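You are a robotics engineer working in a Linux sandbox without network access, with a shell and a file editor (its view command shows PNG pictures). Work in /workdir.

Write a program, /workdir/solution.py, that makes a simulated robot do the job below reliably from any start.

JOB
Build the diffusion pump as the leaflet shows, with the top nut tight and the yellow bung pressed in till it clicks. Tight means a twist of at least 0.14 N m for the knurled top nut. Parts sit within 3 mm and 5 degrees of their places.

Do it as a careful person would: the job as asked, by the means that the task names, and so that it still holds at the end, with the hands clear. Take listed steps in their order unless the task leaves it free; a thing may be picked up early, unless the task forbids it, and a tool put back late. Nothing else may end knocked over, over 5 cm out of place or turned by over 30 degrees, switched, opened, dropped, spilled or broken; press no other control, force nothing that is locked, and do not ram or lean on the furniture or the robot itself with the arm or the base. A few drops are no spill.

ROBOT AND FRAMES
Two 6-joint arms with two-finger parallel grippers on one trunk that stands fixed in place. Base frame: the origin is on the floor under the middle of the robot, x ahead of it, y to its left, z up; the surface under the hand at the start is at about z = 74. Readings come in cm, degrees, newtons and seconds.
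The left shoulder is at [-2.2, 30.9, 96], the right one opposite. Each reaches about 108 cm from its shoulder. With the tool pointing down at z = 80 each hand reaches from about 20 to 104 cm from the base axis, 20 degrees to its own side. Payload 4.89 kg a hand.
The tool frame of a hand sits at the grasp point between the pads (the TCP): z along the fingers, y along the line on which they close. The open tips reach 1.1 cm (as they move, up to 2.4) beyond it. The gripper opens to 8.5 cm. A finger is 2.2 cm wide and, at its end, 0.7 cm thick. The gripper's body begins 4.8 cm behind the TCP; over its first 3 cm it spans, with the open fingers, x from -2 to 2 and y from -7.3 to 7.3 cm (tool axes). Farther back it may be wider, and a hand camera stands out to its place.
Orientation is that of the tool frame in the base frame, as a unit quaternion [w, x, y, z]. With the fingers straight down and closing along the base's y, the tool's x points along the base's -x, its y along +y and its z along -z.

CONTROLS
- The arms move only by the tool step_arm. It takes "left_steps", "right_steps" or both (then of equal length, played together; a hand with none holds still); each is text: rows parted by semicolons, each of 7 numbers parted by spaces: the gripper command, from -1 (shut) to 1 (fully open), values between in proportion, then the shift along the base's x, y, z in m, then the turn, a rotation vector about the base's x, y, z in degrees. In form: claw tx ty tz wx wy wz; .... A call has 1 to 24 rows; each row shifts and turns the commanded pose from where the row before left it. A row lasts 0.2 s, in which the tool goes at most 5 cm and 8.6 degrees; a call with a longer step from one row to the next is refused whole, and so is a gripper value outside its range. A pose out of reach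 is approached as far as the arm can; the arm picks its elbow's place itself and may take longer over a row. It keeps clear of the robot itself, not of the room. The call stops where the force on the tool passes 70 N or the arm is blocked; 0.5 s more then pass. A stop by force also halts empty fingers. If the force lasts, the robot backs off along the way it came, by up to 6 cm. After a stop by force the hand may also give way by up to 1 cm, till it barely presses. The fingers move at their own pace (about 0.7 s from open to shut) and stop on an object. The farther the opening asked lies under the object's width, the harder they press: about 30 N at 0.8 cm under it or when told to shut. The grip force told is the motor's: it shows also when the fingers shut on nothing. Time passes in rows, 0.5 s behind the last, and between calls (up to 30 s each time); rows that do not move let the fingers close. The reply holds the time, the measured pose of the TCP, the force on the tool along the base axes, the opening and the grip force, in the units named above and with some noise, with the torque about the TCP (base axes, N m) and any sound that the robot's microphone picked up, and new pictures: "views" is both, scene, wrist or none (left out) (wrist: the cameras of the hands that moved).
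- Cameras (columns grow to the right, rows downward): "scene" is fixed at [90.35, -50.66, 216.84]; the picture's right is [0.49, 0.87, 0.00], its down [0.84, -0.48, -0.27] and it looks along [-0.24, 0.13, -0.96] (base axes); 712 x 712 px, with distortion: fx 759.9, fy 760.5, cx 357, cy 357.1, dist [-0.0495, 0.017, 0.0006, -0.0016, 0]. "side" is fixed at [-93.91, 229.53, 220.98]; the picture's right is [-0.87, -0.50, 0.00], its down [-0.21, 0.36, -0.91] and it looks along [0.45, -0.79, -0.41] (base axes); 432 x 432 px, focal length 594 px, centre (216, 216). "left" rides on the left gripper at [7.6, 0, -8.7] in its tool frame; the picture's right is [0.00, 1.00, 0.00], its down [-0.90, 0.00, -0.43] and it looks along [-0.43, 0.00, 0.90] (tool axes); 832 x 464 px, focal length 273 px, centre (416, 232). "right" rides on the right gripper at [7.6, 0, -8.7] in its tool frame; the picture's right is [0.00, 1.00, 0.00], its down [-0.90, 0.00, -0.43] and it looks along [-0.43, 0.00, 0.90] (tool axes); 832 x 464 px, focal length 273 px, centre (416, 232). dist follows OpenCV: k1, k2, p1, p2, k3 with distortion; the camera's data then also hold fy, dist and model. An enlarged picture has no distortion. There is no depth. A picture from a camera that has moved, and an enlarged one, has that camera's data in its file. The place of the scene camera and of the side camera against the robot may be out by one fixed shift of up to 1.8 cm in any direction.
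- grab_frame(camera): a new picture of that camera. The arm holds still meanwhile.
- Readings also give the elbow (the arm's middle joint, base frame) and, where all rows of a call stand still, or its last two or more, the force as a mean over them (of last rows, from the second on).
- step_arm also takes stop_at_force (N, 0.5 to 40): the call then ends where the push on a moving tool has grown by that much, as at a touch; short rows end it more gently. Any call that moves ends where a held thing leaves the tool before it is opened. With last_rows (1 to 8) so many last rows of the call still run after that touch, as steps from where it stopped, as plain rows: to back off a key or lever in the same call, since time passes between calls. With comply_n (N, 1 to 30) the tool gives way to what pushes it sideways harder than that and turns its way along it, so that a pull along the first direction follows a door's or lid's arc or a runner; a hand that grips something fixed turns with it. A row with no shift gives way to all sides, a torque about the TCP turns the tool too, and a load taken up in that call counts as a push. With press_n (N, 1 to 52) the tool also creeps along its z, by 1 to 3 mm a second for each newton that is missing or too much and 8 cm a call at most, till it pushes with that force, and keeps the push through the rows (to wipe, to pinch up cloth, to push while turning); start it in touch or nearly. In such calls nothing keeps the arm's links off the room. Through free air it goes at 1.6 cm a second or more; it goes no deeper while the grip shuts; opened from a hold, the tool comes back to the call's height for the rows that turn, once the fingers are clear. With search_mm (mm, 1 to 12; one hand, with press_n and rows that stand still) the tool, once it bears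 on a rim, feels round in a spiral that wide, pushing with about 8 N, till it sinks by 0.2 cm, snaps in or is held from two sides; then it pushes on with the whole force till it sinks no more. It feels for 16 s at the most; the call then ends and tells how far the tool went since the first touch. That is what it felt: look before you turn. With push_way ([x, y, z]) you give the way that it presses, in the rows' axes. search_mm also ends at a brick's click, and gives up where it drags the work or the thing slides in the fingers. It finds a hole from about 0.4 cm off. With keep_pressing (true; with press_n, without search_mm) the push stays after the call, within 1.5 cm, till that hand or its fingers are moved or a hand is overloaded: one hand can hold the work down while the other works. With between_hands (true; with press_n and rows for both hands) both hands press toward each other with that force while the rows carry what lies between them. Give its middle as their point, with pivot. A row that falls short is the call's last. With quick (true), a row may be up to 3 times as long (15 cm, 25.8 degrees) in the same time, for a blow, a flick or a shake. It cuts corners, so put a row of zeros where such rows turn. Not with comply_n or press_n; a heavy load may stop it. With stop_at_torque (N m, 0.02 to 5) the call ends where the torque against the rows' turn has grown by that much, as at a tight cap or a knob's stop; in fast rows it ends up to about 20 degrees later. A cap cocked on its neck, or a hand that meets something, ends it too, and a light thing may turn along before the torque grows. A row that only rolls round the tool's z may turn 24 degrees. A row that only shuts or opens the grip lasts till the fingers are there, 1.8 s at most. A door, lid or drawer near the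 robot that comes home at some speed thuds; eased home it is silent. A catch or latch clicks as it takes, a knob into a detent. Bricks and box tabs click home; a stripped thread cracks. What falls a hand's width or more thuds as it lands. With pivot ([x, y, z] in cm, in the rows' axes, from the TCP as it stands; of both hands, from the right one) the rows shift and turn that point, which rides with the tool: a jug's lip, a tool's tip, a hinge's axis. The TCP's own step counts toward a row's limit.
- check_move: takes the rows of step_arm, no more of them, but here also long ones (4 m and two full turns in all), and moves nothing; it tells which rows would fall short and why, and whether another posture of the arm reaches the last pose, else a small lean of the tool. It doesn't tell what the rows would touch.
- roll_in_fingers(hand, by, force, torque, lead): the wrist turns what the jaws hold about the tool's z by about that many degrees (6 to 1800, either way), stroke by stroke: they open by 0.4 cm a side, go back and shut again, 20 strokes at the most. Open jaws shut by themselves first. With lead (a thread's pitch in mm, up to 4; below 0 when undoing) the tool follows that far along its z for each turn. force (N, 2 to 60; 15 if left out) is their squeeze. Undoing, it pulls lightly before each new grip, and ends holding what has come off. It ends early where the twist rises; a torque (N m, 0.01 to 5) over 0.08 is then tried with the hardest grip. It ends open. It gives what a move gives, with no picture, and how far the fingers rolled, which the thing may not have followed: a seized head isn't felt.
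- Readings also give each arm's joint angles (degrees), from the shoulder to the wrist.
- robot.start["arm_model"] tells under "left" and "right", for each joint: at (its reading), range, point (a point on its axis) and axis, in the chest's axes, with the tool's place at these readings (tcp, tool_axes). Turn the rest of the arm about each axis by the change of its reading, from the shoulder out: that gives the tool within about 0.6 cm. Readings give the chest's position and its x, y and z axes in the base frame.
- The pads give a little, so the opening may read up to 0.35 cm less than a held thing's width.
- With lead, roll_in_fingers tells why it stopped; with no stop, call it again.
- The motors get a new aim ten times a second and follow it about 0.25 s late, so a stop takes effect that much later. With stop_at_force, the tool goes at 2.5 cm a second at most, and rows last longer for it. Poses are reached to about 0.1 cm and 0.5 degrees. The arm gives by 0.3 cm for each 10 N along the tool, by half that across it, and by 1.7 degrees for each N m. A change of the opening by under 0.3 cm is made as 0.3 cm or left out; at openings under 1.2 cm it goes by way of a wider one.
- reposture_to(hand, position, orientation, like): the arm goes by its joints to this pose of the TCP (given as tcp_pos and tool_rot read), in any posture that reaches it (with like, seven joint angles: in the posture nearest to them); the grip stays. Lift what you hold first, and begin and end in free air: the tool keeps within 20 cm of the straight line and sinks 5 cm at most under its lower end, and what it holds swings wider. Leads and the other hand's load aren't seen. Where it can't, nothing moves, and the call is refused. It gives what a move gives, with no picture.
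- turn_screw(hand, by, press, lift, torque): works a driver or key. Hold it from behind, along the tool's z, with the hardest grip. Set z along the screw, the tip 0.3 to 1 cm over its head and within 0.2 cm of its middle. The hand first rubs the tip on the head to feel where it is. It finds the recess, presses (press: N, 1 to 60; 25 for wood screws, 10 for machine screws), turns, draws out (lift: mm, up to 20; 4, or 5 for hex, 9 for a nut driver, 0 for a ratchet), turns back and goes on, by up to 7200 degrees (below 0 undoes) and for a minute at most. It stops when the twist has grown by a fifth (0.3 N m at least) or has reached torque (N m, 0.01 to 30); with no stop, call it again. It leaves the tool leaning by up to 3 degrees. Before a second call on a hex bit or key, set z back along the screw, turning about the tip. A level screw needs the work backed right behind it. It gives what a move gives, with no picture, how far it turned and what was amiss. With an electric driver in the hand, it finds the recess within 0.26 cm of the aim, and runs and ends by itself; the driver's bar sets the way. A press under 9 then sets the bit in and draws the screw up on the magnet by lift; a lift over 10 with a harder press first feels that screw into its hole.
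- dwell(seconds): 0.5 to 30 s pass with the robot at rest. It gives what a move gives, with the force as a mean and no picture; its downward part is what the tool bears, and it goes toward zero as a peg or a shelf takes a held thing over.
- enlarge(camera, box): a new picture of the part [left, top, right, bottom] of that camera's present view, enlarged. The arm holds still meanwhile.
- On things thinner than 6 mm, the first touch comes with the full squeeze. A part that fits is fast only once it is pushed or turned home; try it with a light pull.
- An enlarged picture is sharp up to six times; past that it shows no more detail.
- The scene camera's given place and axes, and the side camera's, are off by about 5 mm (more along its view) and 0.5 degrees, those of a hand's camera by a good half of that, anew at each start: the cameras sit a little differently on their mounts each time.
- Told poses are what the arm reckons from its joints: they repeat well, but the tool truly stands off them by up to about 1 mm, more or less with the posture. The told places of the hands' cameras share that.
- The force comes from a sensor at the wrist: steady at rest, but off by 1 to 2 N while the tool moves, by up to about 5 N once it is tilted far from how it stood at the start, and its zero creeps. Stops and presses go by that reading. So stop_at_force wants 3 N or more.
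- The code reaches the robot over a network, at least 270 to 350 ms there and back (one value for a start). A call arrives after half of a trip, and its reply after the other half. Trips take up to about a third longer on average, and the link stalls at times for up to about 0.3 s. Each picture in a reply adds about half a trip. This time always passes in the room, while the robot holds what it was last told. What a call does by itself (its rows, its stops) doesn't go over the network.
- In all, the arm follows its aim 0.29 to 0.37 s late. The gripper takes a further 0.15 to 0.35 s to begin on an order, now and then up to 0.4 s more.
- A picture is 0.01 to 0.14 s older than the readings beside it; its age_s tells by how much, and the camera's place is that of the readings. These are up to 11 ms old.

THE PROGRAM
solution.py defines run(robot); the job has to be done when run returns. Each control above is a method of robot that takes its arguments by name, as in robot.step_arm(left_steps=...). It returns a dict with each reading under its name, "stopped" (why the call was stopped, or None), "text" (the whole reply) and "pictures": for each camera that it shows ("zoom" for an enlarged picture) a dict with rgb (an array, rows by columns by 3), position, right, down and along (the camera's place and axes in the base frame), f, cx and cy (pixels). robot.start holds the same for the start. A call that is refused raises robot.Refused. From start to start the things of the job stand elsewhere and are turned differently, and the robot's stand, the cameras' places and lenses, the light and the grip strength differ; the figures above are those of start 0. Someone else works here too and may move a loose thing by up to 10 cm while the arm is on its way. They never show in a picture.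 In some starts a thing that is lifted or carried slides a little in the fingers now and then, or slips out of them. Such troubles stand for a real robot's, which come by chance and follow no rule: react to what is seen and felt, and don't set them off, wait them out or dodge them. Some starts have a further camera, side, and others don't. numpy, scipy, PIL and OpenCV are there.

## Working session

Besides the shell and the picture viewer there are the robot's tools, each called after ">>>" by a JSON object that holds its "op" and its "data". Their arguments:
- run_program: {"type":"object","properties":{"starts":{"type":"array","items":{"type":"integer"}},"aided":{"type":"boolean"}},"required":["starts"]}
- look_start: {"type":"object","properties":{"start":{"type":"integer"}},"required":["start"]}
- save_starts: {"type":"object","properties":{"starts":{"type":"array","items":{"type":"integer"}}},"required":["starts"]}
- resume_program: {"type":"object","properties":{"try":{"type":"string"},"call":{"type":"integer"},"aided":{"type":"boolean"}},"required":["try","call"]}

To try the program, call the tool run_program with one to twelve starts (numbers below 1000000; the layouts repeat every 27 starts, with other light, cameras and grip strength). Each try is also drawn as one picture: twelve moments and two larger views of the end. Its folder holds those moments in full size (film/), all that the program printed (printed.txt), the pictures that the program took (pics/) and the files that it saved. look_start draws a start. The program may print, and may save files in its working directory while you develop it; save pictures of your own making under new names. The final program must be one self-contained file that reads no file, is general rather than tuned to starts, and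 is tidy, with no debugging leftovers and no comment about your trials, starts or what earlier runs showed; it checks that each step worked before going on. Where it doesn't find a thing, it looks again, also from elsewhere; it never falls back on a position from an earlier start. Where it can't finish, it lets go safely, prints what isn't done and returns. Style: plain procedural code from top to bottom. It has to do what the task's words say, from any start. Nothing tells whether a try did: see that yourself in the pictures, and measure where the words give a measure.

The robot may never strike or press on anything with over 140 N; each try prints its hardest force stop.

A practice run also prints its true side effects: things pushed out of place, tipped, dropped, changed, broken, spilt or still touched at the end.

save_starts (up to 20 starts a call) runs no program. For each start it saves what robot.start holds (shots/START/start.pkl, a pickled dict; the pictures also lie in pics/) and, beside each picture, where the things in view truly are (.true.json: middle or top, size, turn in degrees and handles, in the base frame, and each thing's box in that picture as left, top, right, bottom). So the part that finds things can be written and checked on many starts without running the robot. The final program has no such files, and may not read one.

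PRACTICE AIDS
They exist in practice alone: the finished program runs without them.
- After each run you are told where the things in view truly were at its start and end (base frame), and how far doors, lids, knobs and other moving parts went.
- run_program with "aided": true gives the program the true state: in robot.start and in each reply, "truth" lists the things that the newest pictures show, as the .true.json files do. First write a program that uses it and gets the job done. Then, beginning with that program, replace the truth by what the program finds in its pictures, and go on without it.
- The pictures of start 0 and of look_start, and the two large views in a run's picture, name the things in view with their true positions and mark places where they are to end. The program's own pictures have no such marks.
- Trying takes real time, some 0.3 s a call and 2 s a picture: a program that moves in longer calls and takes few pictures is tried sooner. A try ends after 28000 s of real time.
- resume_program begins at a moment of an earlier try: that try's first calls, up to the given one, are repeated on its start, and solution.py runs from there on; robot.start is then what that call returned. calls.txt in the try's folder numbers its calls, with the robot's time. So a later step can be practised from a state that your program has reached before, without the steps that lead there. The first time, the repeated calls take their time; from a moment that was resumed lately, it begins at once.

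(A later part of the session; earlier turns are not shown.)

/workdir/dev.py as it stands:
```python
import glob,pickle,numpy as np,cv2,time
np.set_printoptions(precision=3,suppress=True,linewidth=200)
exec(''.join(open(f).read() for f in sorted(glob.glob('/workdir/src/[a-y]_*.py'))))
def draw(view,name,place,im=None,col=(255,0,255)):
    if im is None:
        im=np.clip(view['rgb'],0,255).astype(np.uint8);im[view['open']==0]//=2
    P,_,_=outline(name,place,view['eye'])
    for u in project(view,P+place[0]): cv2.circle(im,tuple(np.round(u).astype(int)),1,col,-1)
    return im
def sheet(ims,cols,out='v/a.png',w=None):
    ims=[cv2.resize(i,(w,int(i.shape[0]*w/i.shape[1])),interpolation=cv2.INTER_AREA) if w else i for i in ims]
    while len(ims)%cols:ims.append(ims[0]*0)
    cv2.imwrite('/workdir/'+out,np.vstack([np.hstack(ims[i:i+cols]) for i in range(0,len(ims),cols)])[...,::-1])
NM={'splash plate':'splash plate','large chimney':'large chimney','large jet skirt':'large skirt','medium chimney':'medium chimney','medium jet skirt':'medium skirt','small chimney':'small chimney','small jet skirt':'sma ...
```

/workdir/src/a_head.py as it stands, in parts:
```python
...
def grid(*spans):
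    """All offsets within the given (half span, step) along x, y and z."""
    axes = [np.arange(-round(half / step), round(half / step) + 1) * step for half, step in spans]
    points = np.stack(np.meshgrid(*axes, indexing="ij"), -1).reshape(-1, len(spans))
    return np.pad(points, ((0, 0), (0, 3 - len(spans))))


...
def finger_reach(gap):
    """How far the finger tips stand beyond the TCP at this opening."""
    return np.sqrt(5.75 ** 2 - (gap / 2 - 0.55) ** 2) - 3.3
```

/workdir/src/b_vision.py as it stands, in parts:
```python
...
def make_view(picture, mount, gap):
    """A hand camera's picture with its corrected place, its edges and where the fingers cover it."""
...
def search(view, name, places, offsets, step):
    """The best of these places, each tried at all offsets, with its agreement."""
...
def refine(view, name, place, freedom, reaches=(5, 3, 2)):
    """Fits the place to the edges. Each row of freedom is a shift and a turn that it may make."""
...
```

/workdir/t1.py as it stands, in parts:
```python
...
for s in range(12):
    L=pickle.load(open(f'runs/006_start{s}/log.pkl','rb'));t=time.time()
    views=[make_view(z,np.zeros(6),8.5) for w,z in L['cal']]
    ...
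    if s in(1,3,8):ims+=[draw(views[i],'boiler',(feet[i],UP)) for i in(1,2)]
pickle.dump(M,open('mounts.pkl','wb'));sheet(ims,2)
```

View /workdir/start0/pics/000_scene.png

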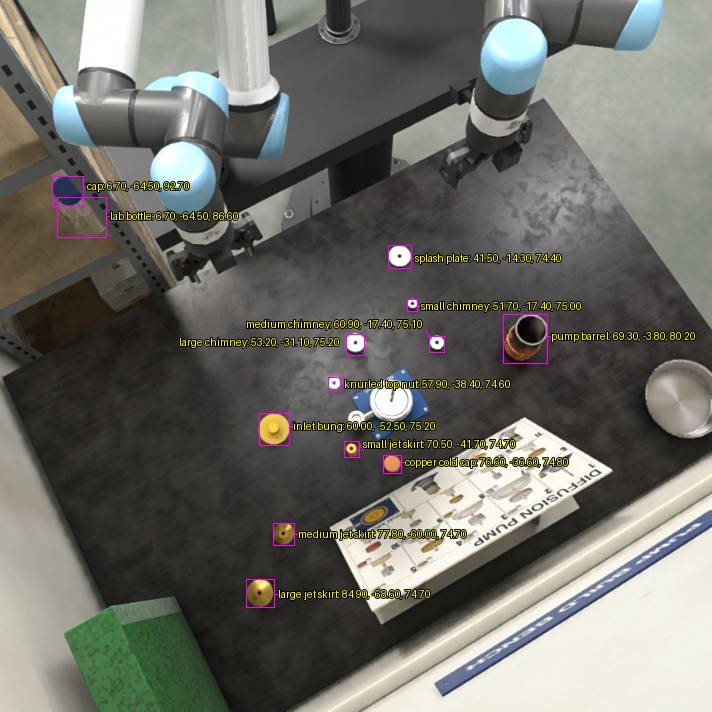

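```bash
cd /workdir && cat runs/006_start0/solution.py; echo ------; cat runs/005_start0/solution.py; echo -----; cat runs/004_start0/solution.py; nproc; free -g; python3 -c "
import pickle
L=pickle.load(open('runs/006_start3/log.pkl','rb'))
for k,v in L['truth'].items(): print(k,v)
"
```

```text
import numpy as np, cv2, pickle
from scipy.spatial.transform import Rotation as Rot
S={}
DOWN=np.array([[-1.,0,0],[0,1,0],[0,0,-1]])
def rz(a): return Rot.from_euler('z',a,degrees=True).as_matrix()
def ry(a): return Rot.from_euler('y',a,degrees=True).as_matrix()
def ori(yaw=0,tilt=0): return rz(yaw)@ry(-tilt)@DOWN
def note(r):
    S['r']=r; return r
def pose(h):
    r=S['r'];q=r[h+'_tool_rot']
    return np.array(r[h+'_tcp_pos']),Rot.from_quat([q[1],q[2],q[3],q[0]]).as_matrix()
def init(robot):
    S['robot']=robot;note(robot.start);S['grip']={'left':1,'right':1}
def move(h,p=None,R=None,grip=None,step=4.5,hold=0,**kw):
    p0,R0=pose(h)
    if grip is not None:S['grip'][h]=grip
    d=np.zeros(3) if p is None else np.array(p,float)-p0
    w=np.zeros(3) if R is None else Rot.from_matrix(R@R0.T).as_rotvec(degrees=True)
    n=max(1,int(np.ceil(max(np.linalg.norm(d)/step,np.linalg.norm(w)/8))))
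    row='%.3f %.6f %.6f %.6f %.4f %.4f %.4f'%(S['grip'][h],*(d/n/100),*(w/n))
    rows=[row]*n+['%.3f 0 0 0 0 0 0'%S['grip'][h]]*hold
    while rows:
        r=note(S['robot'].step_arm(**{h+'_steps':';'.join(rows[:24])},**kw));rows=rows[24:]
        if r['stopped']: print('STOP',r['stopped']);break
    return r
def camto(h,c,R,**kw):
    return move(h,np.array(c)-R@np.array([7.6,0,-8.7]),R,**kw)
def proj(pic,P):
    d=np.array(P,float)-pic['position']
    z=d@pic['along']
    return np.stack([pic['cx']+pic['f']*(d@pic['right'])/z,pic['cy']+pic['f']*(d@pic['down'])/z],-1)
def zoom(h,box):
    return S['robot'].enlarge(camera=h,box=[int(v) for v in box])['pictures']['zoom']
def grab(h):
    return S['robot'].grab_frame(camera=h)['pictures'][h]
def zoomat(h,P,w=70,pic=None):
    pic=pic or grab(h)
    u,v=proj(pic,P);hh=w*464/832
    u=np.clip(u,w,832-w);v=np.clip(v,hh,464-hh)
    return zoom(h,[u-w,v-hh,u+w,v+hh])
def run(robot):
    init(robot)
    move('left',[42,38,112])
    H='right';log={'truth':{t['name']:t for t in robot.start['truth']},'survey':[],'cal':[],'model':robot.start['arm_model']}
    blue=[]
    for x,y,t in [(52,-56,0),(52,-30,0),(52,-4,0),(74,-4,12),(74,-30,12),(74,-56,12)]:
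        r=move(H,[x,y,109],ori(0,t),hold=1,views='wrist');pic=r['pictures'][H];log['survey'].append(pic)
        log['truth'].update({t['name']:t for t in r['truth']})
    L=log['truth']['diffusion pump leaflet']['centre']
    B=np.array([L[0]-24.3,L[1]+.4,80])
    print(log['truth']['diffusion pump leaflet'])
    for yaw,back,side,z in [(0,2,0,104),(-90,2,0,97),(0,0,0,94),(0,2,7,96),(90,2,0,97)]:
        r=move(H,np.r_[B[:2]+rz(yaw)[:2,:2]@[-back,side],z],ori(yaw),hold=2,views='wrist');pic=r['pictures'][H]
        log['cal'].append((pic,zoomat(H,B+[0,0,2],170,pic)))
    pickle.dump(log,open('log.pkl','wb'))
------
import numpy as np, cv2, pickle
from scipy.spatial.transform import Rotation as Rot
S={}
DOWN=np.array([[-1.,0,0],[0,1,0],[0,0,-1]])
def rz(a): return Rot.from_euler('z',a,degrees=True).as_matrix()
def ry(a): return Rot.from_euler('y',a,degrees=True).as_matrix()
def ori(yaw=0,tilt=0): return rz(yaw)@ry(-tilt)@DOWN
def note(r):
    S['r']=r; return r
def pose(h):
    r=S['r'];q=r[h+'_tool_rot']
    return np.array(r[h+'_tcp_pos']),Rot.from_quat([q[1],q[2],q[3],q[0]]).as_matrix()
def init(robot):
    S['robot']=robot;note(robot.start);S['grip']={'left':1,'right':1}
def move(h,p=None,R=None,grip=None,step=4.5,hold=0,**kw):
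    p0,R0=pose(h)
    if grip is not None:S['grip'][h]=grip
    d=np.zeros(3) if p is None else np.array(p,float)-p0
    w=np.zeros(3) if R is None else Rot.from_matrix(R@R0.T).as_rotvec(degrees=True)
    n=max(1,int(np.ceil(max(np.linalg.norm(d)/step,np.linalg.norm(w)/8))))
    row='%.3f %.6f %.6f %.6f %.4f %.4f %.4f'%(S['grip'][h],*(d/n/100),*(w/n))
    rows=[row]*n+['%.3f 0 0 0 0 0 0'%S['grip'][h]]*hold
    while rows:
        r=note(S['robot'].step_arm(**{h+'_steps':';'.join(rows[:24])},**kw));rows=rows[24:]
        if r['stopped']: print('STOP',r['stopped']);break
    return r
def camto(h,c,R,**kw):
    return move(h,np.array(c)-R@np.array([7.6,0,-8.7]),R,**kw)
def proj(pic,P):
    d=np.array(P,float)-pic['position']
    z=d@pic['along']
    return np.stack([pic['cx']+pic['f']*(d@pic['right'])/z,pic['cy']+pic['f']*(d@pic['down'])/z],-1)
def zoom(h,box):
    return S['robot'].enlarge(camera=h,box=[int(v) for v in box])['pictures']['zoom']
def grab(h):
    return S['robot'].grab_frame(camera=h)['pictures'][h]
def zoomat(h,P,w=70,pic=None):
    pic=pic or grab(h)
    u,v=proj(pic,P);hh=w*464/832
    u=np.clip(u,w,832-w);v=np.clip(v,hh,464-hh)
    return zoom(h,[u-w,v-hh,u+w,v+hh])
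import pickle,numpy as np,cv2
from scipy.spatial.transform import Rotation as Rot
from scipy.optimize import least_squares
from scipy.ndimage import map_coordinates
np.set_printoptions(precision=3,suppress=True,linewidth=200)
CAL=np.zeros(6)
def cam(pic,cal=None):
    cal=CAL if cal is None else cal
    A=np.stack([pic['right'],pic['down'],pic['along']],1)
    return pic['position']+A@cal[:3],A@Rot.from_rotvec(cal[3:],degrees=True).as_matrix()
def mproj(pic,P,cal=None):
    c,A=cam(pic,cal);d=(np.asarray(P,float)-c)@A
    return d[...,:2]/d[...,2:]*pic['f']+[pic['cx']-.5,pic['cy']-.5]
def back(pic,uv,z):
    c,A=cam(pic);d=A@np.r_[(np.array(uv)+.5-[pic['cx'],pic['cy']])/pic['f'],1];return c+d*(z-c[2])/d[2]
def samp(im,uv): 
    uv=uv.astype(np.float32);sh=uv.shape[:-1];uv=uv.reshape(-1,sh[-1],2)
    return cv2.remap(im,uv[...,0],uv[...,1],cv2.INTER_LINEAR,borderMode=cv2.BORDER_REPLICATE).reshape(*sh,-1)
def img(pic):
    if 'im' not in pic: pic['im']=cv2.GaussianBlur(pic['rgb'].astype(np.float32),(0,0),1.0)
    return pic['im']
TH=np.linspace(0,2*np.pi,120,endpoint=False)
def circ(c,r,th=TH): return np.array(c)+r*np.stack([np.cos(th),np.sin(th),0*th],-1)
def edges(pic,c,r,reach):
    uv=mproj(pic,circ(c,r));t=mproj(pic,circ(c,r,TH+.01))-uv;n=np.stack([t[:,1],-t[:,0]],1);n/=np.linalg.norm(n,axis=1)[:,None]
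    s=np.arange(-reach-1,reach+1.01,.5)
    v=samp(img(pic),uv[:,None]+s[None,:,None]*n[:,None]);g=np.linalg.norm(v[:,2:]-v[:,:-2],axis=2)
    k=g[:,1:-1].argmax(1)+1;i=np.arange(len(k));a,b,d=g[i,k-1],g[i,k],g[i,k+1]
    off=s[k+1]+.5*np.clip(.5*(a-d)/(a-2*b+d-1e-6),-1,1)
    return uv+off[:,None]*n,n,b
def rzmap(pics,xy,rs,zs):
    out=np.zeros((len(zs),len(rs)))
    for pic in pics:
        im=img(pic)
        for i,z in enumerate(zs):
            P=np.stack([circ([*xy,z],r) for r in rs]);P2=np.stack([circ([*xy,z],r,TH+.01) for r in rs])
            uv=mproj(pic,P);t=mproj(pic,P2)-uv;n=np.stack([t[...,1],-t[...,0]],-1);n/=np.linalg.norm(n,axis=-1)[...,None]
            g=np.linalg.norm(samp(im,uv+n)-samp(im,uv-n),axis=-1)
            out[i]+=np.minimum(g,20).mean(1)/len(pics)
    return out
def peaks(m,rs,zs,n=10):
    from scipy.ndimage import maximum_filter
    k=np.argwhere(m==maximum_filter(m,7));k=sorted(k,key=lambda a:-m[a[0],a[1]])[:n]
    return [(round(float(rs[j]),3),round(float(zs[i]),3),round(float(m[i,j]),1)) for i,j in k]
CAL=np.array([-0.05,0.046,0.839,0.048,0.203,0.563])
def tips(g): return 1.1+np.sqrt(5.749**2-(g/2-.55)**2)-4.4
def gcmd(g): return min(1,g/4.25-1)
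PARTS=[('splash plate',2.2,.9,2.2,.9,0),('large chimney',1.8,2.4,1.8,2.4,0),('large jet skirt',2.35,1.5,2.35,.87,0),('medium chimney',1.3,2.2,1.3,2.2,0),('medium jet skirt',1.9,1.5,1.9,.87,0),
('small chimney',.9,2.0,.9,2.0,0),('small jet skirt',1.5,1.5,1.5,.87,-37),('knurled top nut',1.1,1.2,1.1,1.2,0),('copper cold cap',1.65,1.6,1.45,1.6,0),('pump barrel',2.85,12.4,2.85,12.4,0),('inlet bung',1.1,2.4,2.9,.96,0)]
ROD=np.array([66.57,-30.93,87.8])
def brief(tag):
    r=S['r'];T={t['name']:(t['centre'],t['tilt']) for t in r.get('truth',[])}
    print(tag,r['t'],r['right_tcp_pos'],r['right_ft_force'],r.get('right_mean force'),r['right_torque'],r['right_finger_gap'],r['right_finger_force'],r['stopped'],T.get(S['n']),[l for l in r['text'].split('\n') if not l.startswith(('left','right_','right j','chest','t:'))])
def run(robot):
    init(robot)
    move('left',[47,35,112])
    T={t['name']:np.array(t['centre']) for t in robot.start['truth']}
    log=[];H='right'
    def shot(tag,P,size,pic=None):
        pic=pic or grab(H)
        d=(np.array(P)-pic['position'])@pic['along']
        w=min(400,max(70,size*273/d*832/464/2))
        z=zoomat(H,P,w,pic); log.append((tag,np.array(P),dict(z),{k:v for k,v in S['r'].items() if k!='pictures'})); log.append(('wide',np.array(P),dict(pic),None));pickle.dump(log,open('log.pkl','wb'));return z
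    for n,r,h,fr,fz,yaw in PARTS:
        S['n']=n;c=T[n]
        foot={'large chimney':1.0,'medium chimney':.8,'small chimney':.6,'pump barrel':9.4,'inlet bung':1.15}.get(n,.15)
        gz=74+foot+tips(2*r)
        move(H,np.r_[c[:2],max(95,pose(H)[0][2])],ori(yaw),grip=gcmd(2*r+2.4))
        move(H,np.r_[c[:2],gz+4],ori(yaw),hold=1)
        move(H,np.r_[c[:2],gz],ori(yaw),stop_at_force=6);brief(n+' down')
        move(H,grip=-1,hold=2);brief('closed')
        below=gz-74
        move(H,np.r_[c[:2],ROD[2]+below+3.5]);brief('up')
        move(H,np.r_[ROD[:2],ROD[2]+below+3.5],ori(0),hold=2)
        p=pose(H)[0];x=p+[0,0,fz-below]
        z=shot(n,x,2*fr+2.5)
        for reach in(40,20,10,5,3,3):
            e,nn,g=edges(z,x,fr,reach)
            f=lambda x:((mproj(z,circ(x,fr))-e)*nn).sum(1)
            x=least_squares(f,x,loss='cauchy',f_scale=reach/4).x
        off=x-p-[0,0,fz-below];print('in hand',off,np.median(abs(f(x))));brief('held')
        if np.abs(off).max()>.4: off*=0
        tgt=ROD-[off[0],off[1],0]+[0,0,below]
        if n=='inlet bung': tgt[2]+=2.0
        move(H,tgt+[0,0,.5]);move(H,tgt+[0,0,.5],hold=1)
        shot('above',x,12)
        if n=='knurled top nut':
            move(H,tgt-[0,0,1.5],stop_at_force=4,step=.2);brief('touch')
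            for k in range(4):
                note(robot.roll_in_fingers(hand=H,by=1800,lead=1.0,torque=.17,force=20));brief('roll')
                if 'twist' in S['r']['text'] or 'torque' in str(S['r']['stopped']): break
        elif n=='inlet bung':
            move(H,tgt-[0,0,1.5],stop_at_force=4,step=.2);brief('touch')
            move(H,hold=8,press_n=35);brief('press')
        else:
            low=max(ROD[2]-4.3,77.4+below-.3) if n!='pump barrel' else 77.4+below-.3
            move(H,tgt-[0,0,1.0],stop_at_force=4,step=.3);brief('enter')
            move(H,np.r_[tgt[:2],low],stop_at_force=4);brief('lower')
        move(H,grip=gcmd(2*r+1.4),hold=2);brief('open')
        move(H,np.r_[ROD[:2],96 if n not in('pump barrel','inlet bung') else 99],ori(0),hold=2)
        shot('after',ROD-[0,0,5],13);brief('after')
-----
import numpy as np, cv2, pickle
from scipy.spatial.transform import Rotation as Rot
S={}
DOWN=np.array([[-1.,0,0],[0,1,0],[0,0,-1]])
def rz(a): return Rot.from_euler('z',a,degrees=True).as_matrix()
def ry(a): return Rot.from_euler('y',a,degrees=True).as_matrix()
def ori(yaw=0,tilt=0): return rz(yaw)@ry(-tilt)@DOWN
def note(r):
    S['r']=r; return r
def pose(h):
    r=S['r'];q=r[h+'_tool_rot']
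    return np.array(r[h+'_tcp_pos']),Rot.from_quat([q[1],q[2],q[3],q[0]]).as_matrix()
def init(robot):
    S['robot']=robot;note(robot.start);S['grip']={'left':1,'right':1}
def move(h,p=None,R=None,grip=None,step=4.5,hold=0,**kw):
    p0,R0=pose(h)
    if grip is not None:S['grip'][h]=grip
    d=np.zeros(3) if p is None else np.array(p,float)-p0
    w=np.zeros(3) if R is None else Rot.from_matrix(R@R0.T).as_rotvec(degrees=True)
    n=max(1,int(np.ceil(max(np.linalg.norm(d)/step,np.linalg.norm(w)/8))))
    row='%.3f %.6f %.6f %.6f %.4f %.4f %.4f'%(S['grip'][h],*(d/n/100),*(w/n))
    rows=[row]*n+['%.3f 0 0 0 0 0 0'%S['grip'][h]]*hold
    while rows:
        r=note(S['robot'].step_arm(**{h+'_steps':';'.join(rows[:24])},**kw));rows=rows[24:]
        if r['stopped']: print('STOP',r['stopped']);break
    return r
def camto(h,c,R,**kw):
    return move(h,np.array(c)-R@np.array([7.6,0,-8.7]),R,**kw)
def proj(pic,P):
    d=np.array(P,float)-pic['position']
    z=d@pic['along']
    return np.stack([pic['cx']+pic['f']*(d@pic['right'])/z,pic['cy']+pic['f']*(d@pic['down'])/z],-1)
def zoom(h,box):
    return S['robot'].enlarge(camera=h,box=[int(v) for v in box])['pictures']['zoom']
def grab(h):
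    return S['robot'].grab_frame(camera=h)['pictures'][h]
def zoomat(h,P,w=70,pic=None):
    pic=pic or grab(h)
    u,v=proj(pic,P);hh=w*464/832
    u=np.clip(u,w,832-w);v=np.clip(v,hh,464-hh)
    return zoom(h,[u-w,v-hh,u+w,v+hh])
def run(robot):
    init(robot)
    r=move('left',[47,35,112])
    T={t['name']:np.array(t['centre']) for t in robot.start['truth']}
    log=[]
    def shot(tag,P,size,pic=None):
        pic=pic or grab('right')
        d=(np.array(P)-pic['position'])@pic['along']
        w=max(70,size*273/d*832/464/2)
        z=zoomat('right',P,w,pic); log.append((tag,np.array(P),z,{k:v for k,v in S['r'].items() if k!='pictures'})); return pic
    B=np.array([66.3,-31,79])
    for yaw,tilt,back,z in [(0,0,2,97),(60,0,2,97),(-60,0,2,97),(0,35,5,96),(0,50,9,93),(50,35,5,96),(0,-20,-3,98)]:
        R=ori(yaw,tilt)
        move('right',np.r_[B[:2]-back*rz(yaw)[:2,0],z],R,hold=2)
        pic=shot('base',B,12)
        shot('rod',B+[0,0,10],4,pic)
        if yaw==0:
          for n in('small jet skirt','copper cold cap'): shot(n,T[n],5,pic)
    for n,c in T.items():
        if n in('cap','lab bottle','small jet skirt','copper cold cap'):continue
        hh=10 if n=='pump barrel' else 0
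        move('right',np.r_[pose('right')[0][:2],100],ori(0,0))
        move('right',np.r_[c[:2],100],ori(0,0))
        move('right',np.r_[c[:2],90+hh],ori(0,0),hold=2)
        shot(n,c,7+hh)
        if c[0]>55 and abs(c[1]+31)>12 and n not in('medium chimney',):
            move('right',np.r_[c[:2]-[5,0],84+hh*0.8],ori(0,35),hold=2)
            shot(n,c,7+hh)
        else:
            move('right',np.r_[c[:2]-[8,0],86],ori(0,35),hold=2)
            shot(n,c,7)
    pickle.dump(log,open('log.pkl','wb'))
2
               total        used        free      shared  buff/cache   available
Mem:               3           0           3           0           0           3
Swap:              0           0           0
splash plate {'name': 'splash plate', 'centre': [76.6, 8.9, 74.4], 'size': [4.4, 4.4, 0.9], 'yaw': -168.0, 'tilt': 0, 'foot_top_z': [74.0, 74.9]}
large chimney {'name': 'large chimney', 'centre': [80.1, -13.9, 75.2], 'size': [3.6, 3.4, 2.4], 'yaw': -26.0, 'tilt': 0, 'foot_top_z': [74.0, 76.4]}
large jet skirt {'name': 'large jet skirt', 'centre': [85.2, -35.9, 74.7], 'size': [4.7, 4.7, 1.5], 'yaw': 144.0, 'tilt': 0, 'foot_top_z': [74.0, 75.5]}
medium chimney {'name': 'medium chimney', 'centre': [66.9, -19.5, 75.1], 'size': [2.6, 2.5, 2.2], 'yaw': -105.0, 'tilt': 0, 'foot_top_z': [74.0, 76.2]}
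medium jet skirt {'name': 'medium jet skirt', 'centre': [72.6, -59.0, 74.7], 'size': [3.8, 3.8, 1.5], 'yaw': -168.0, 'tilt': 0, 'foot_top_z': [74.0, 75.5]}
small chimney {'name': 'small chimney', 'centre': [69.4, -7.2, 75.0], 'size': [1.8, 1.7, 2.0], 'yaw': 28.0, 'tilt': 0, 'foot_top_z': [74.0, 76.0]}
small jet skirt {'name': 'small jet skirt', 'centre': [71.6, -66.5, 74.7], 'size': [3.0, 3.0, 1.5], 'yaw': 177.0, 'tilt': 0, 'foot_top_z': [74.0, 75.5]}
copper cold cap {'name': 'copper cold cap', 'centre': [86.8, -69.8, 74.8], 'size': [3.3, 3.3, 1.6], 'yaw': -90.0, 'tilt': 0, 'foot_top_z': [74.0, 75.6]}
pump barrel {'name': 'pump barrel', 'centre': [65.2, -39.9, 80.2], 'size': [6.6, 6.6, 12.4], 'yaw': 121.0, 'tilt': 0, 'foot_top_z': [74.0, 86.4]}
knurled top nut {'name': 'knurled top nut', 'centre': [86.4, -43.3, 74.6], 'size': [2.2, 2.1, 1.2], 'yaw': -19.0, 'tilt': 0, 'foot_top_z': [74.0, 75.2]}
inlet bung {'name': 'inlet bung', 'centre': [63.3, -55.5, 75.2], 'size': [5.8, 5.8, 2.4], 'yaw': -96.0, 'tilt': 0, 'foot_top_z': [74.0, 76.4]}
cap {'name': 'cap', 'centre': [16.7, -64.5, 92.7], 'size': [4.7, 4.7, 2.6], 'yaw': -171.0, 'tilt': 0, 'foot_top_z': [91.4, 94.0]}
lab bottle {'name': 'lab bottle', 'centre': [16.7, -64.5, 86.6], 'size': [7.0, 7.0, 13.6], 'yaw': -171.0, 'tilt': 0, 'foot_top_z': [79.8, 93.4]}
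diffusion pump leaflet {'name': 'diffusion pump leaflet', 'centre': [101.4, -35.3, 87.3], 'size': [42.0, 19.3, 26.5], 'yaw': -90.0, 'tilt': 0, 'foot_top_z': [74.0, 100.5]}
box file {'name': 'box file', 'centre': [100.6, -86.0, 92.0], 'size': [7.2, 25.5, 36.0], 'yaw': -90.0, 'tilt': 0, 'foot_top_z': [74.0, 110.0]}
```

```bash
cd /workdir && ls shots/0 shots/0/pics 2>/dev/null; cat > t2.py <<'E'
from dev import *
import json
M=pickle.load(open('mounts.pkl','rb'))
W=np.full((4*330,3*480,3),255,np.uint8)
for s in range(12):
    L=pickle.load(open(f'runs/006_start{s}/log.pkl','rb'));T=L['truth']
    b=M[s][1][2];im=np.full((330,480,3),255,np.uint8)
    f=lambda p:(int(470-(p[1]+97)*3.5),int(320-(p[0]-30)*3.3))
    for k,v in T.items():
        c=v['centre']
        if k in NM: cv2.circle(im,f(c),int(RADIUS[NM[k]]*3.4),(255,0,0) if NM[k]=='barrel' else (0,0,0),-1 if NM[k]=='barrel' else 1);cv2.putText(im,str(PARTS.index(NM[k])+1),(f(c)[0]+8,f(c)[1]),0,.35,(0,0,255))
        elif k in('diffusion pump leaflet','box file'):
            bx=cv2.boxPoints(((c[0],c[1]),(v['size'][0],v['size'][1]),v['yaw']));cv2.polylines(im,[np.array([f(p) for p in bx])],True,(0,150,0))
    cv2.circle(im,f(b),13,(0,0,255),2);cv2.circle(im,f(b+[0,-7.8,0]),5,(0,0,255),2)
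    cv2.circle(im,f([6,-42]),int(92.6*3.4),(200,200,200))
    cv2.putText(im,str(s),(5,15),0,.6,(0,0,0));cv2.rectangle(im,(0,0),(479,329),(0,0,0))
    W[s//3*330:s//3*330+330,s%3*480:s%3*480+480]=im
    print(s,b[:2],sum(k in NM for k in T),T['diffusion pump leaflet']['centre'],T['diffusion pump leaflet']['yaw'],T.get('box file',{}).get('centre'),T.get('box file',{}).get('yaw'),[k for k in T if k not in NM])
cv2.imwrite('v/a.png',W[...,::-1])
E
python3 t2.py
```

```text
shots/0:
pics
start.pkl

shots/0/pics:
000_left.json
000_left.png
000_left.true.json
000_right.json
000_right.png
000_right.true.json
000_scene.json
000_scene.png
000_scene.true.json
000_side.json
000_side.png
000_side.true.json
0 [ 66.559 -30.958] 11 [90.9, -31.4, 87.3] -91.0 [90.6, -86.0, 92.0] -90.0 ['cap', 'lab bottle', 'diffusion pump leaflet', 'steel parts dish', 'box file']
1 [ 71.577 -30.969] 11 [97.4, -27.8, 87.3] -89.0 [95.6, -86.0, 92.0] -90.0 ['diffusion pump leaflet', 'box file']
2 [ 66.635 -30.934] 11 [92.6, -30.2, 87.3] -91.0 [90.6, -86.0, 92.0] -90.0 ['diffusion pump leaflet', 'steel parts dish', 'box file']
3 [ 76.593 -30.926] 11 [101.4, -35.3, 87.3] -90.0 [100.6, -86.0, 92.0] -90.0 ['cap', 'lab bottle', 'diffusion pump leaflet', 'box file']
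4 [ 71.522 -30.854] 11 [97.3, -31.2, 87.3] -92.0 [95.6, -86.0, 92.0] -90.0 ['cap', 'diffusion pump leaflet', 'box file']
5 [ 71.591 -35.96 ] 11 [97.5, -36.0, 87.3] -90.0 [95.6, -91.0, 92.0] -90.0 ['cap', 'lab bottle', 'steel parts dish', 'diffusion pump leaflet', 'box file']
6 [ 66.607 -30.985] 11 [92.0, -29.6, 87.3] -89.0 [90.6, -86.0, 92.0] -90.0 ['diffusion pump leaflet', 'steel parts dish', 'box file']
7 [ 76.574 -31.042] 11 [102.0, -34.4, 87.3] -90.0 [100.6, -86.0, 92.0] -90.0 ['cap', 'lab bottle', 'diffusion pump leaflet', 'box file']
8 [ 86.589 -30.996] 11 [110.2, -25.0, 87.3] -89.0 None None ['cap', 'lab bottle', 'diffusion pump leaflet']
9 [ 66.628 -31.053] 11 [92.5, -31.0, 87.3] -90.0 [90.6, -86.0, 92.0] -90.0 ['diffusion pump leaflet', 'steel parts dish', 'box file']
10 [ 76.585 -30.992] 11 [96.0, -37.1, 87.3] -91.0 [100.6, -86.0, 92.0] -90.0 ['cap', 'lab bottle', 'diffusion pump leaflet', 'box file']
11 [ 66.569 -30.985] 11 [92.4, -32.3, 87.3] -90.0 [90.6, -86.0, 92.0] -90.0 ['diffusion pump leaflet', 'steel parts dish', 'box file']
```

View /workdir/v/a.png

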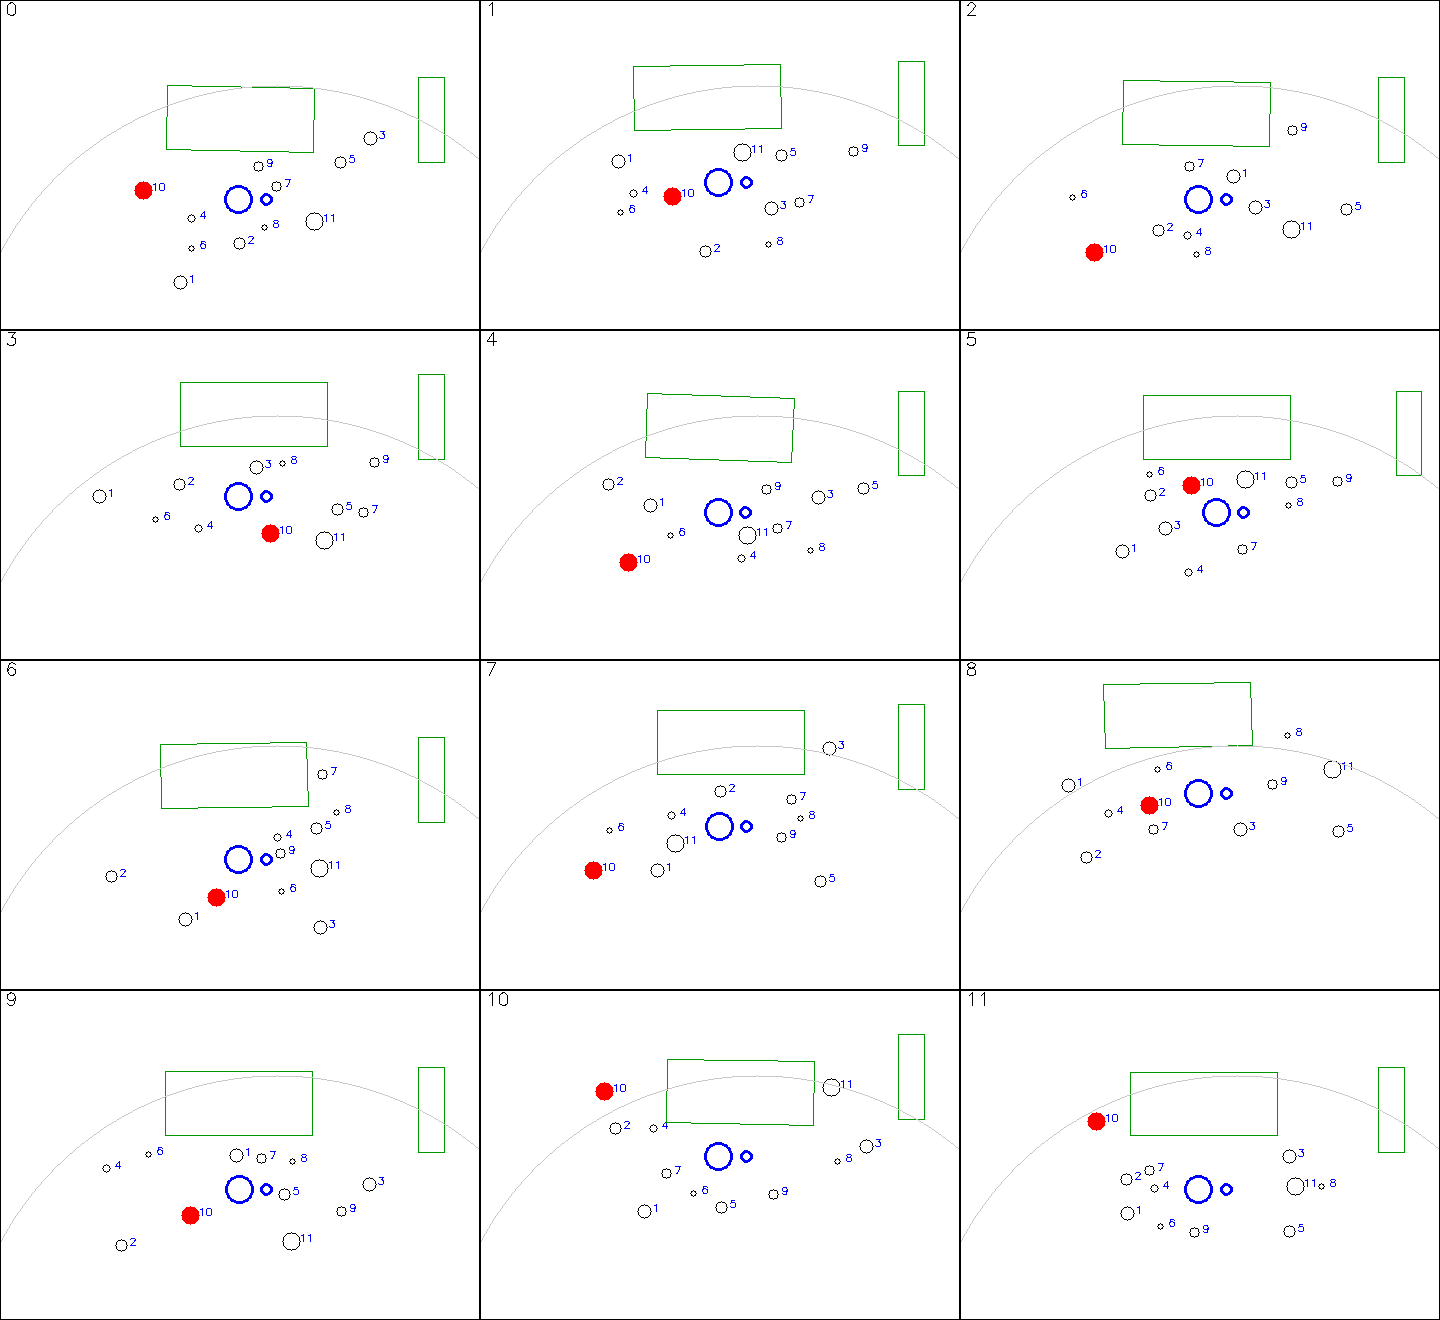

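```bash
cd /workdir && cat > t3.py <<'E'
from dev import *
ims=[]
for s in (1,5,8,10):
    S=pickle.load(open(f'shots/{s}/start.pkl','rb'))
    L=pickle.load(open(f'runs/006_start{s}/log.pkl','rb'))
    ims+=[S['pictures']['left']['rgb'],S['pictures']['right']['rgb'],L['survey'][4]['rgb']]
sheet(ims,3,w=600)
for s in range(14):
    S=pickle.load(open(f'shots/{s}/start.pkl','rb'));print(s,S['left_tcp_pos'],S['left_tool_rot'],S['right_tcp_pos'],S['right_tool_rot'],S['chest position'])
E
python3 t3.py
```

```text
0 [47.14, -5.01, 110.27] [0.0, -0.001, 1.0, 0.0] [38.37, -46.97, 104.04] [0.0, -0.001, 1.0, 0.0] [-0.01, 0.01, 95.99]
1 [47.34, -3.25, 113.64] [0.0, -0.001, 1.0, 0.0] [42.58, -41.85, 109.79] [0.0, -0.001, 1.0, 0.0] [-0.02, 0.01, 96.0]
2 [46.64, -8.51, 104.51] [0.0, 0.0, 1.0, 0.0] [49.57, -57.16, 105.72] [0.002, 0.0, 1.0, 0.0] [-0.01, -0.01, 95.99]
3 [55.45, -8.0, 106.22] [0.0, 0.0, 1.0, 0.001] [31.7, -46.24, 110.02] [0.0, -0.001, 1.0, -0.002] [0.02, 0.0, 95.99]
4 [46.64, -8.62, 103.96] [-0.001, 0.0, 1.0, 0.0] [49.65, -53.27, 110.39] [0.0, -0.001, 1.0, 0.001] [-0.01, -0.02, 95.99]
5 [46.89, -7.05, 104.87] [0.0, 0.0, 1.0, 0.0] [44.51, -53.1, 108.88] [0.0, 0.0, 1.0, 0.0] [0.02, -0.0, 96.01]
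6 [55.84, -4.92, 106.56] [0.0, -0.001, 1.0, 0.0] [48.75, -53.12, 106.78] [0.001, -0.001, 1.0, 0.0] [0.0, -0.0, 96.0]
7 [47.35, -2.93, 114.77] [0.0, 0.0, 1.0, 0.001] [34.06, -44.58, 114.48] [-0.001, -0.001, 1.0, -0.001] [-0.01, -0.02, 95.98]
8 [55.99, 2.39, 108.68] [0.0, 0.0, 1.0, 0.0] [41.05, -38.14, 113.28] [0.0, 0.0, 1.0, 0.001] [0.01, -0.01, 96.01]
9 [55.63, -7.09, 108.68] [0.0, 0.0, 1.0, 0.0] [43.16, -60.98, 114.88] [0.001, 0.0, 1.0, -0.001] [0.02, 0.01, 96.02]
10 [47.28, -3.36, 112.75] [0.0, 0.0, 1.0, 0.0] [40.86, -38.38, 111.31] [0.0, 0.0, 1.0, 0.0] [-0.01, 0.01, 96.0]
11 [55.91, -4.32, 108.4] [0.0, 0.0, 1.0, 0.0] [47.96, -48.69, 108.19] [0.0, -0.001, 1.0, 0.0] [0.01, -0.01, 95.98]
12 [47.42, -1.07, 114.36] [0.0, 0.0, 1.0, 0.0] [51.22, -59.41, 104.78] [0.001, 0.0, 1.0, 0.0] [0.0, -0.02, 95.99]
13 [47.07, -5.78, 113.72] [0.0, -0.001, 1.0, 0.0] [46.27, -53.59, 114.47] [0.001, -0.001, 1.0, 0.0] [0.0, 0.02, 96.01]
```

View /workdir/v/a.png

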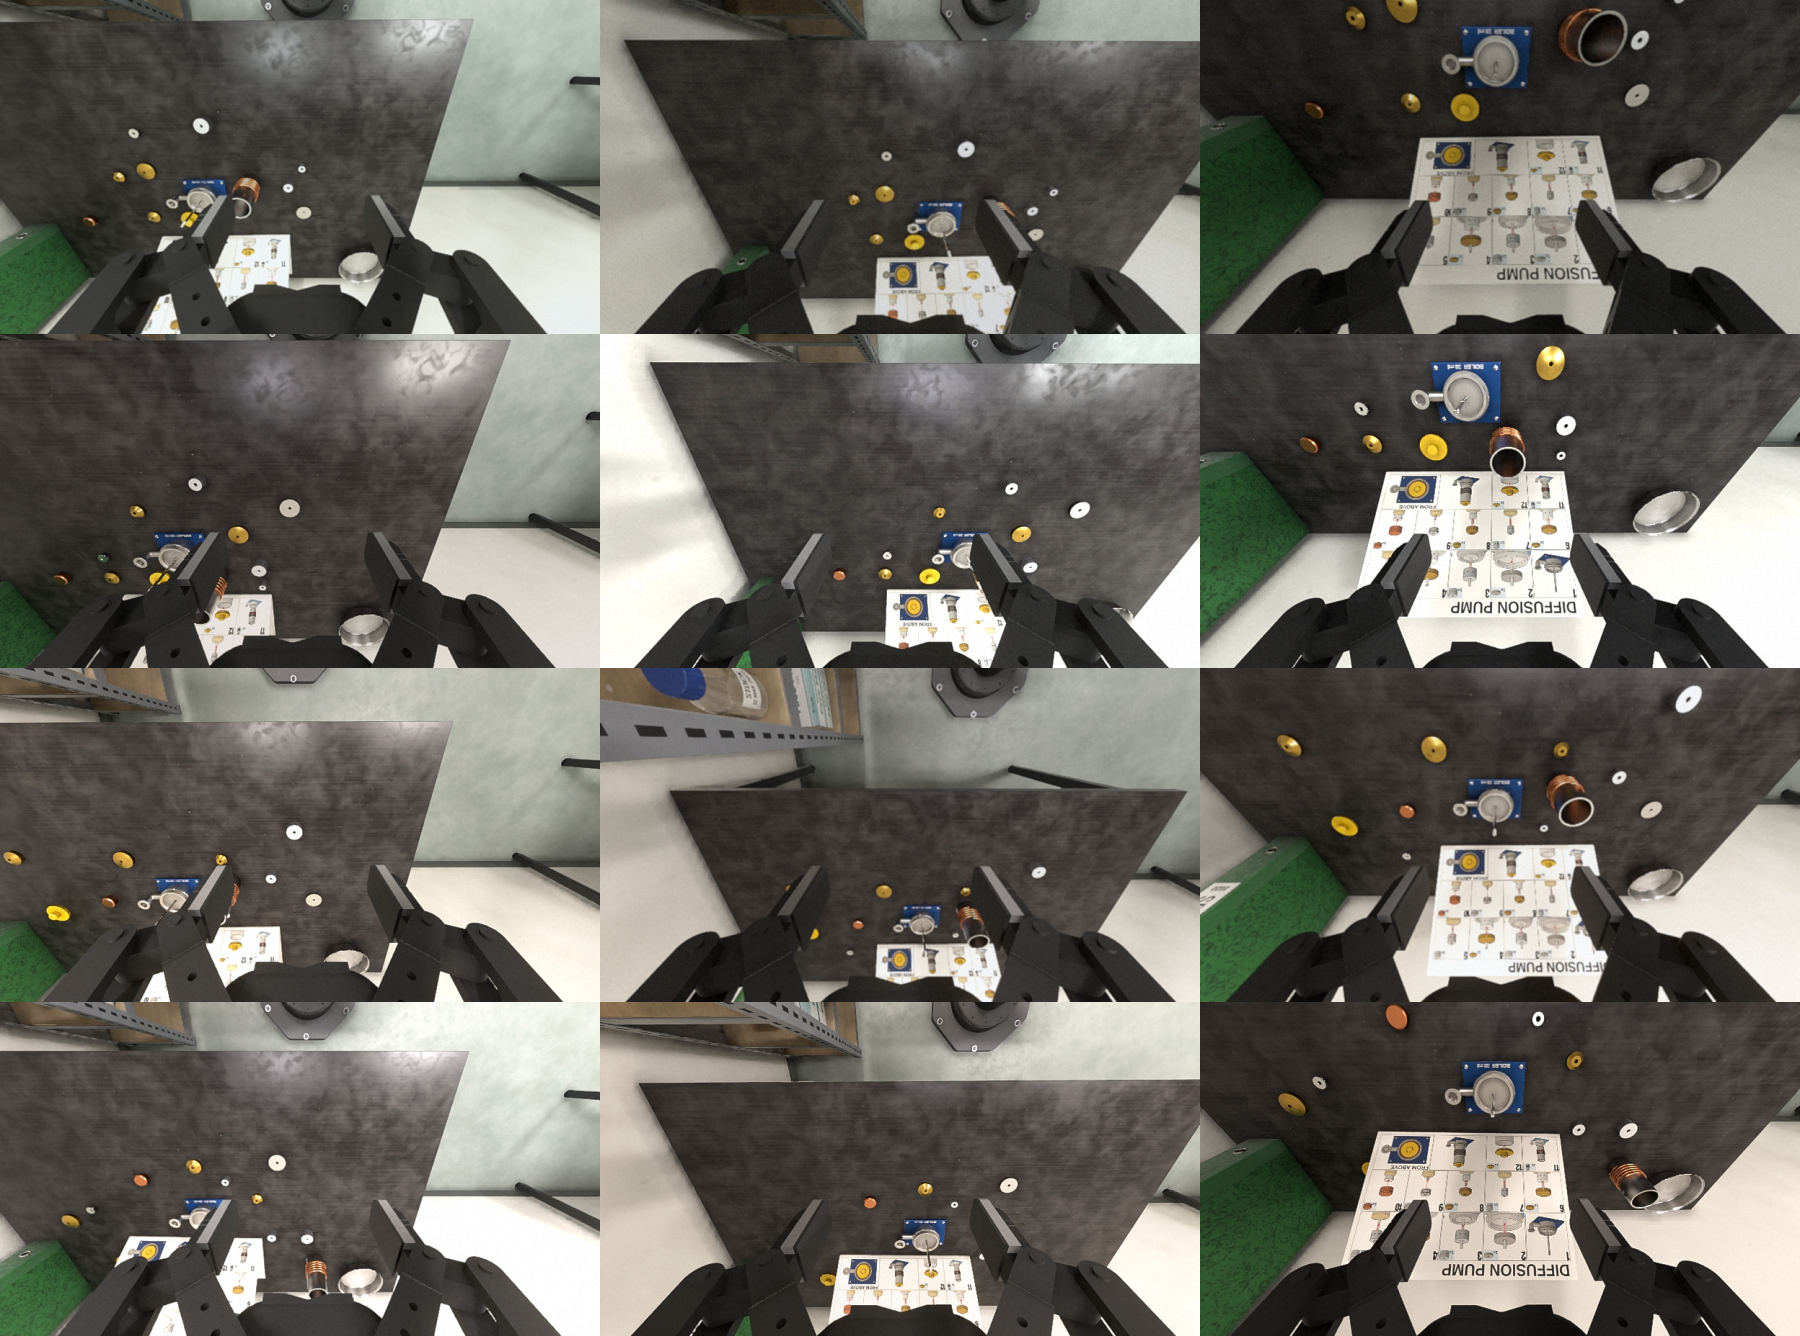

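```bash
cd /workdir && cat > t4.py <<'E'
from dev import *
M=pickle.load(open('mounts.pkl','rb'));m=M[0][0]
L=pickle.load(open('runs/005_start0/log.pkl','rb'))
ims=[]
for tag,P,pic,r in L:
    if tag in NM:
        n=NM[tag];v=make_view(pic,m,r['right_finger_gap']);tcp=np.array(r['right_tcp_pos'])
        foot=tcp-UP*(TIP_LEVEL[n]+finger_reach(WIDTH[n]));t=time.time()
        sc,pl=search(v,n,[(foot,UP)],grid((.9,.06),(.12,.06),(.9,.1)),.08)
        F=np.array([[1,0,0,0,0,0],[0,.1,0,0,0,0],[0,0,1,0,0,0],[0,0,0,0,3,0],[0,0,0,.3,0,0]])
        sc2,pl2=refine(v,n,pl,F)
        T={t['name']:t for t in r['truth']}[tag]
        print(n,round(sc,2),pl[0]-foot,round(sc2,2),pl2[0]-foot,pl2[1],pl2[0]+pl2[1]*HEIGHT[n]/2,T['centre'],T['tilt'],round(time.time()-t,2))
        ims.append(draw(v,n,pl2))
sheet(ims,3,w=620)
E
python3 t4.py
```

```text
splash plate 0.85 [-0.3   0.06  0.1 ] 0.76 [-0.232  0.027  0.038] [-0.005  0.002  1.   ] [ 66.416 -30.872  91.8  ] [66.5, -30.9, 91.7] 0 0.16
large chimney 0.94 [-0.18  0.    0.1 ] 0.82 [-0.12  -0.009  0.058] [-0.003  0.005  1.   ] [ 66.536 -30.904  92.566] [66.7, -30.9, 92.5] 0 0.14
large skirt 0.56 [-0.06  0.    0.1 ] 0.52 [-0.056 -0.03   0.041] [-0.007  0.001  1.   ] [ 66.559 -30.879  92.11 ] [66.6, -30.9, 92.0] 0 0.15
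medium chimney 0.96 [-0.12  0.    0.  ] 0.74 [-0.086  0.034 -0.02 ] [-0.007 -0.007  1.   ] [ 66.527 -30.973  92.469] [66.6, -31.0, 92.4] 0 0.12
medium skirt 0.91 [0. 0. 0.] 0.74 [-0.026  0.005  0.037] [-0.004 -0.003  1.   ] [ 66.541 -30.907  92.088] [66.6, -30.9, 92.0] 0 0.15
small chimney 0.95 [-0.24  0.    0.1 ] 0.62 [-0.137  0.02  -0.021] [-0.002  0.001  1.   ] [ 66.441 -30.899  92.409] [66.6, -30.9, 92.3] 0 0.13
small skirt 0.95 [-0.06  0.    0.1 ] 0.73 [-0.053 -0.012  0.096] [-0.007 -0.001  1.   ] [ 66.472 -30.883  92.115] [66.6, -30.9, 92.0] 0 0.14
top nut 0.9 [-0.24  0.    0.2 ] 0.7 [-0.169  0.016  0.152] [-0.012 -0.002  1.   ] [ 66.474 -30.875  91.998] [66.6, -30.9, 91.9] 0 0.13
cold cap 0.93 [-0.12  0.    0.1 ] 0.79 [-0.102 -0.029  0.083] [-0.008  0.007  1.   ] [ 66.462 -30.954  92.109] [66.6, -30.9, 92.1] 0 0.14
barrel 0.57 [-0.24  0.    0.2 ] 0.62 [-0.084  0.015  0.162] [-0.011  0.001  1.   ] [ 66.415 -30.91   97.761] [66.6, -30.9, 97.6] 0 0.22
bung 0.9 [-0.06  0.   -0.1 ] 0.8 [-0.095  0.012 -0.078] [-0.002 -0.001  1.   ] [ 66.432 -30.9    92.419] [66.5, -30.9, 92.4] 0 0.2
```

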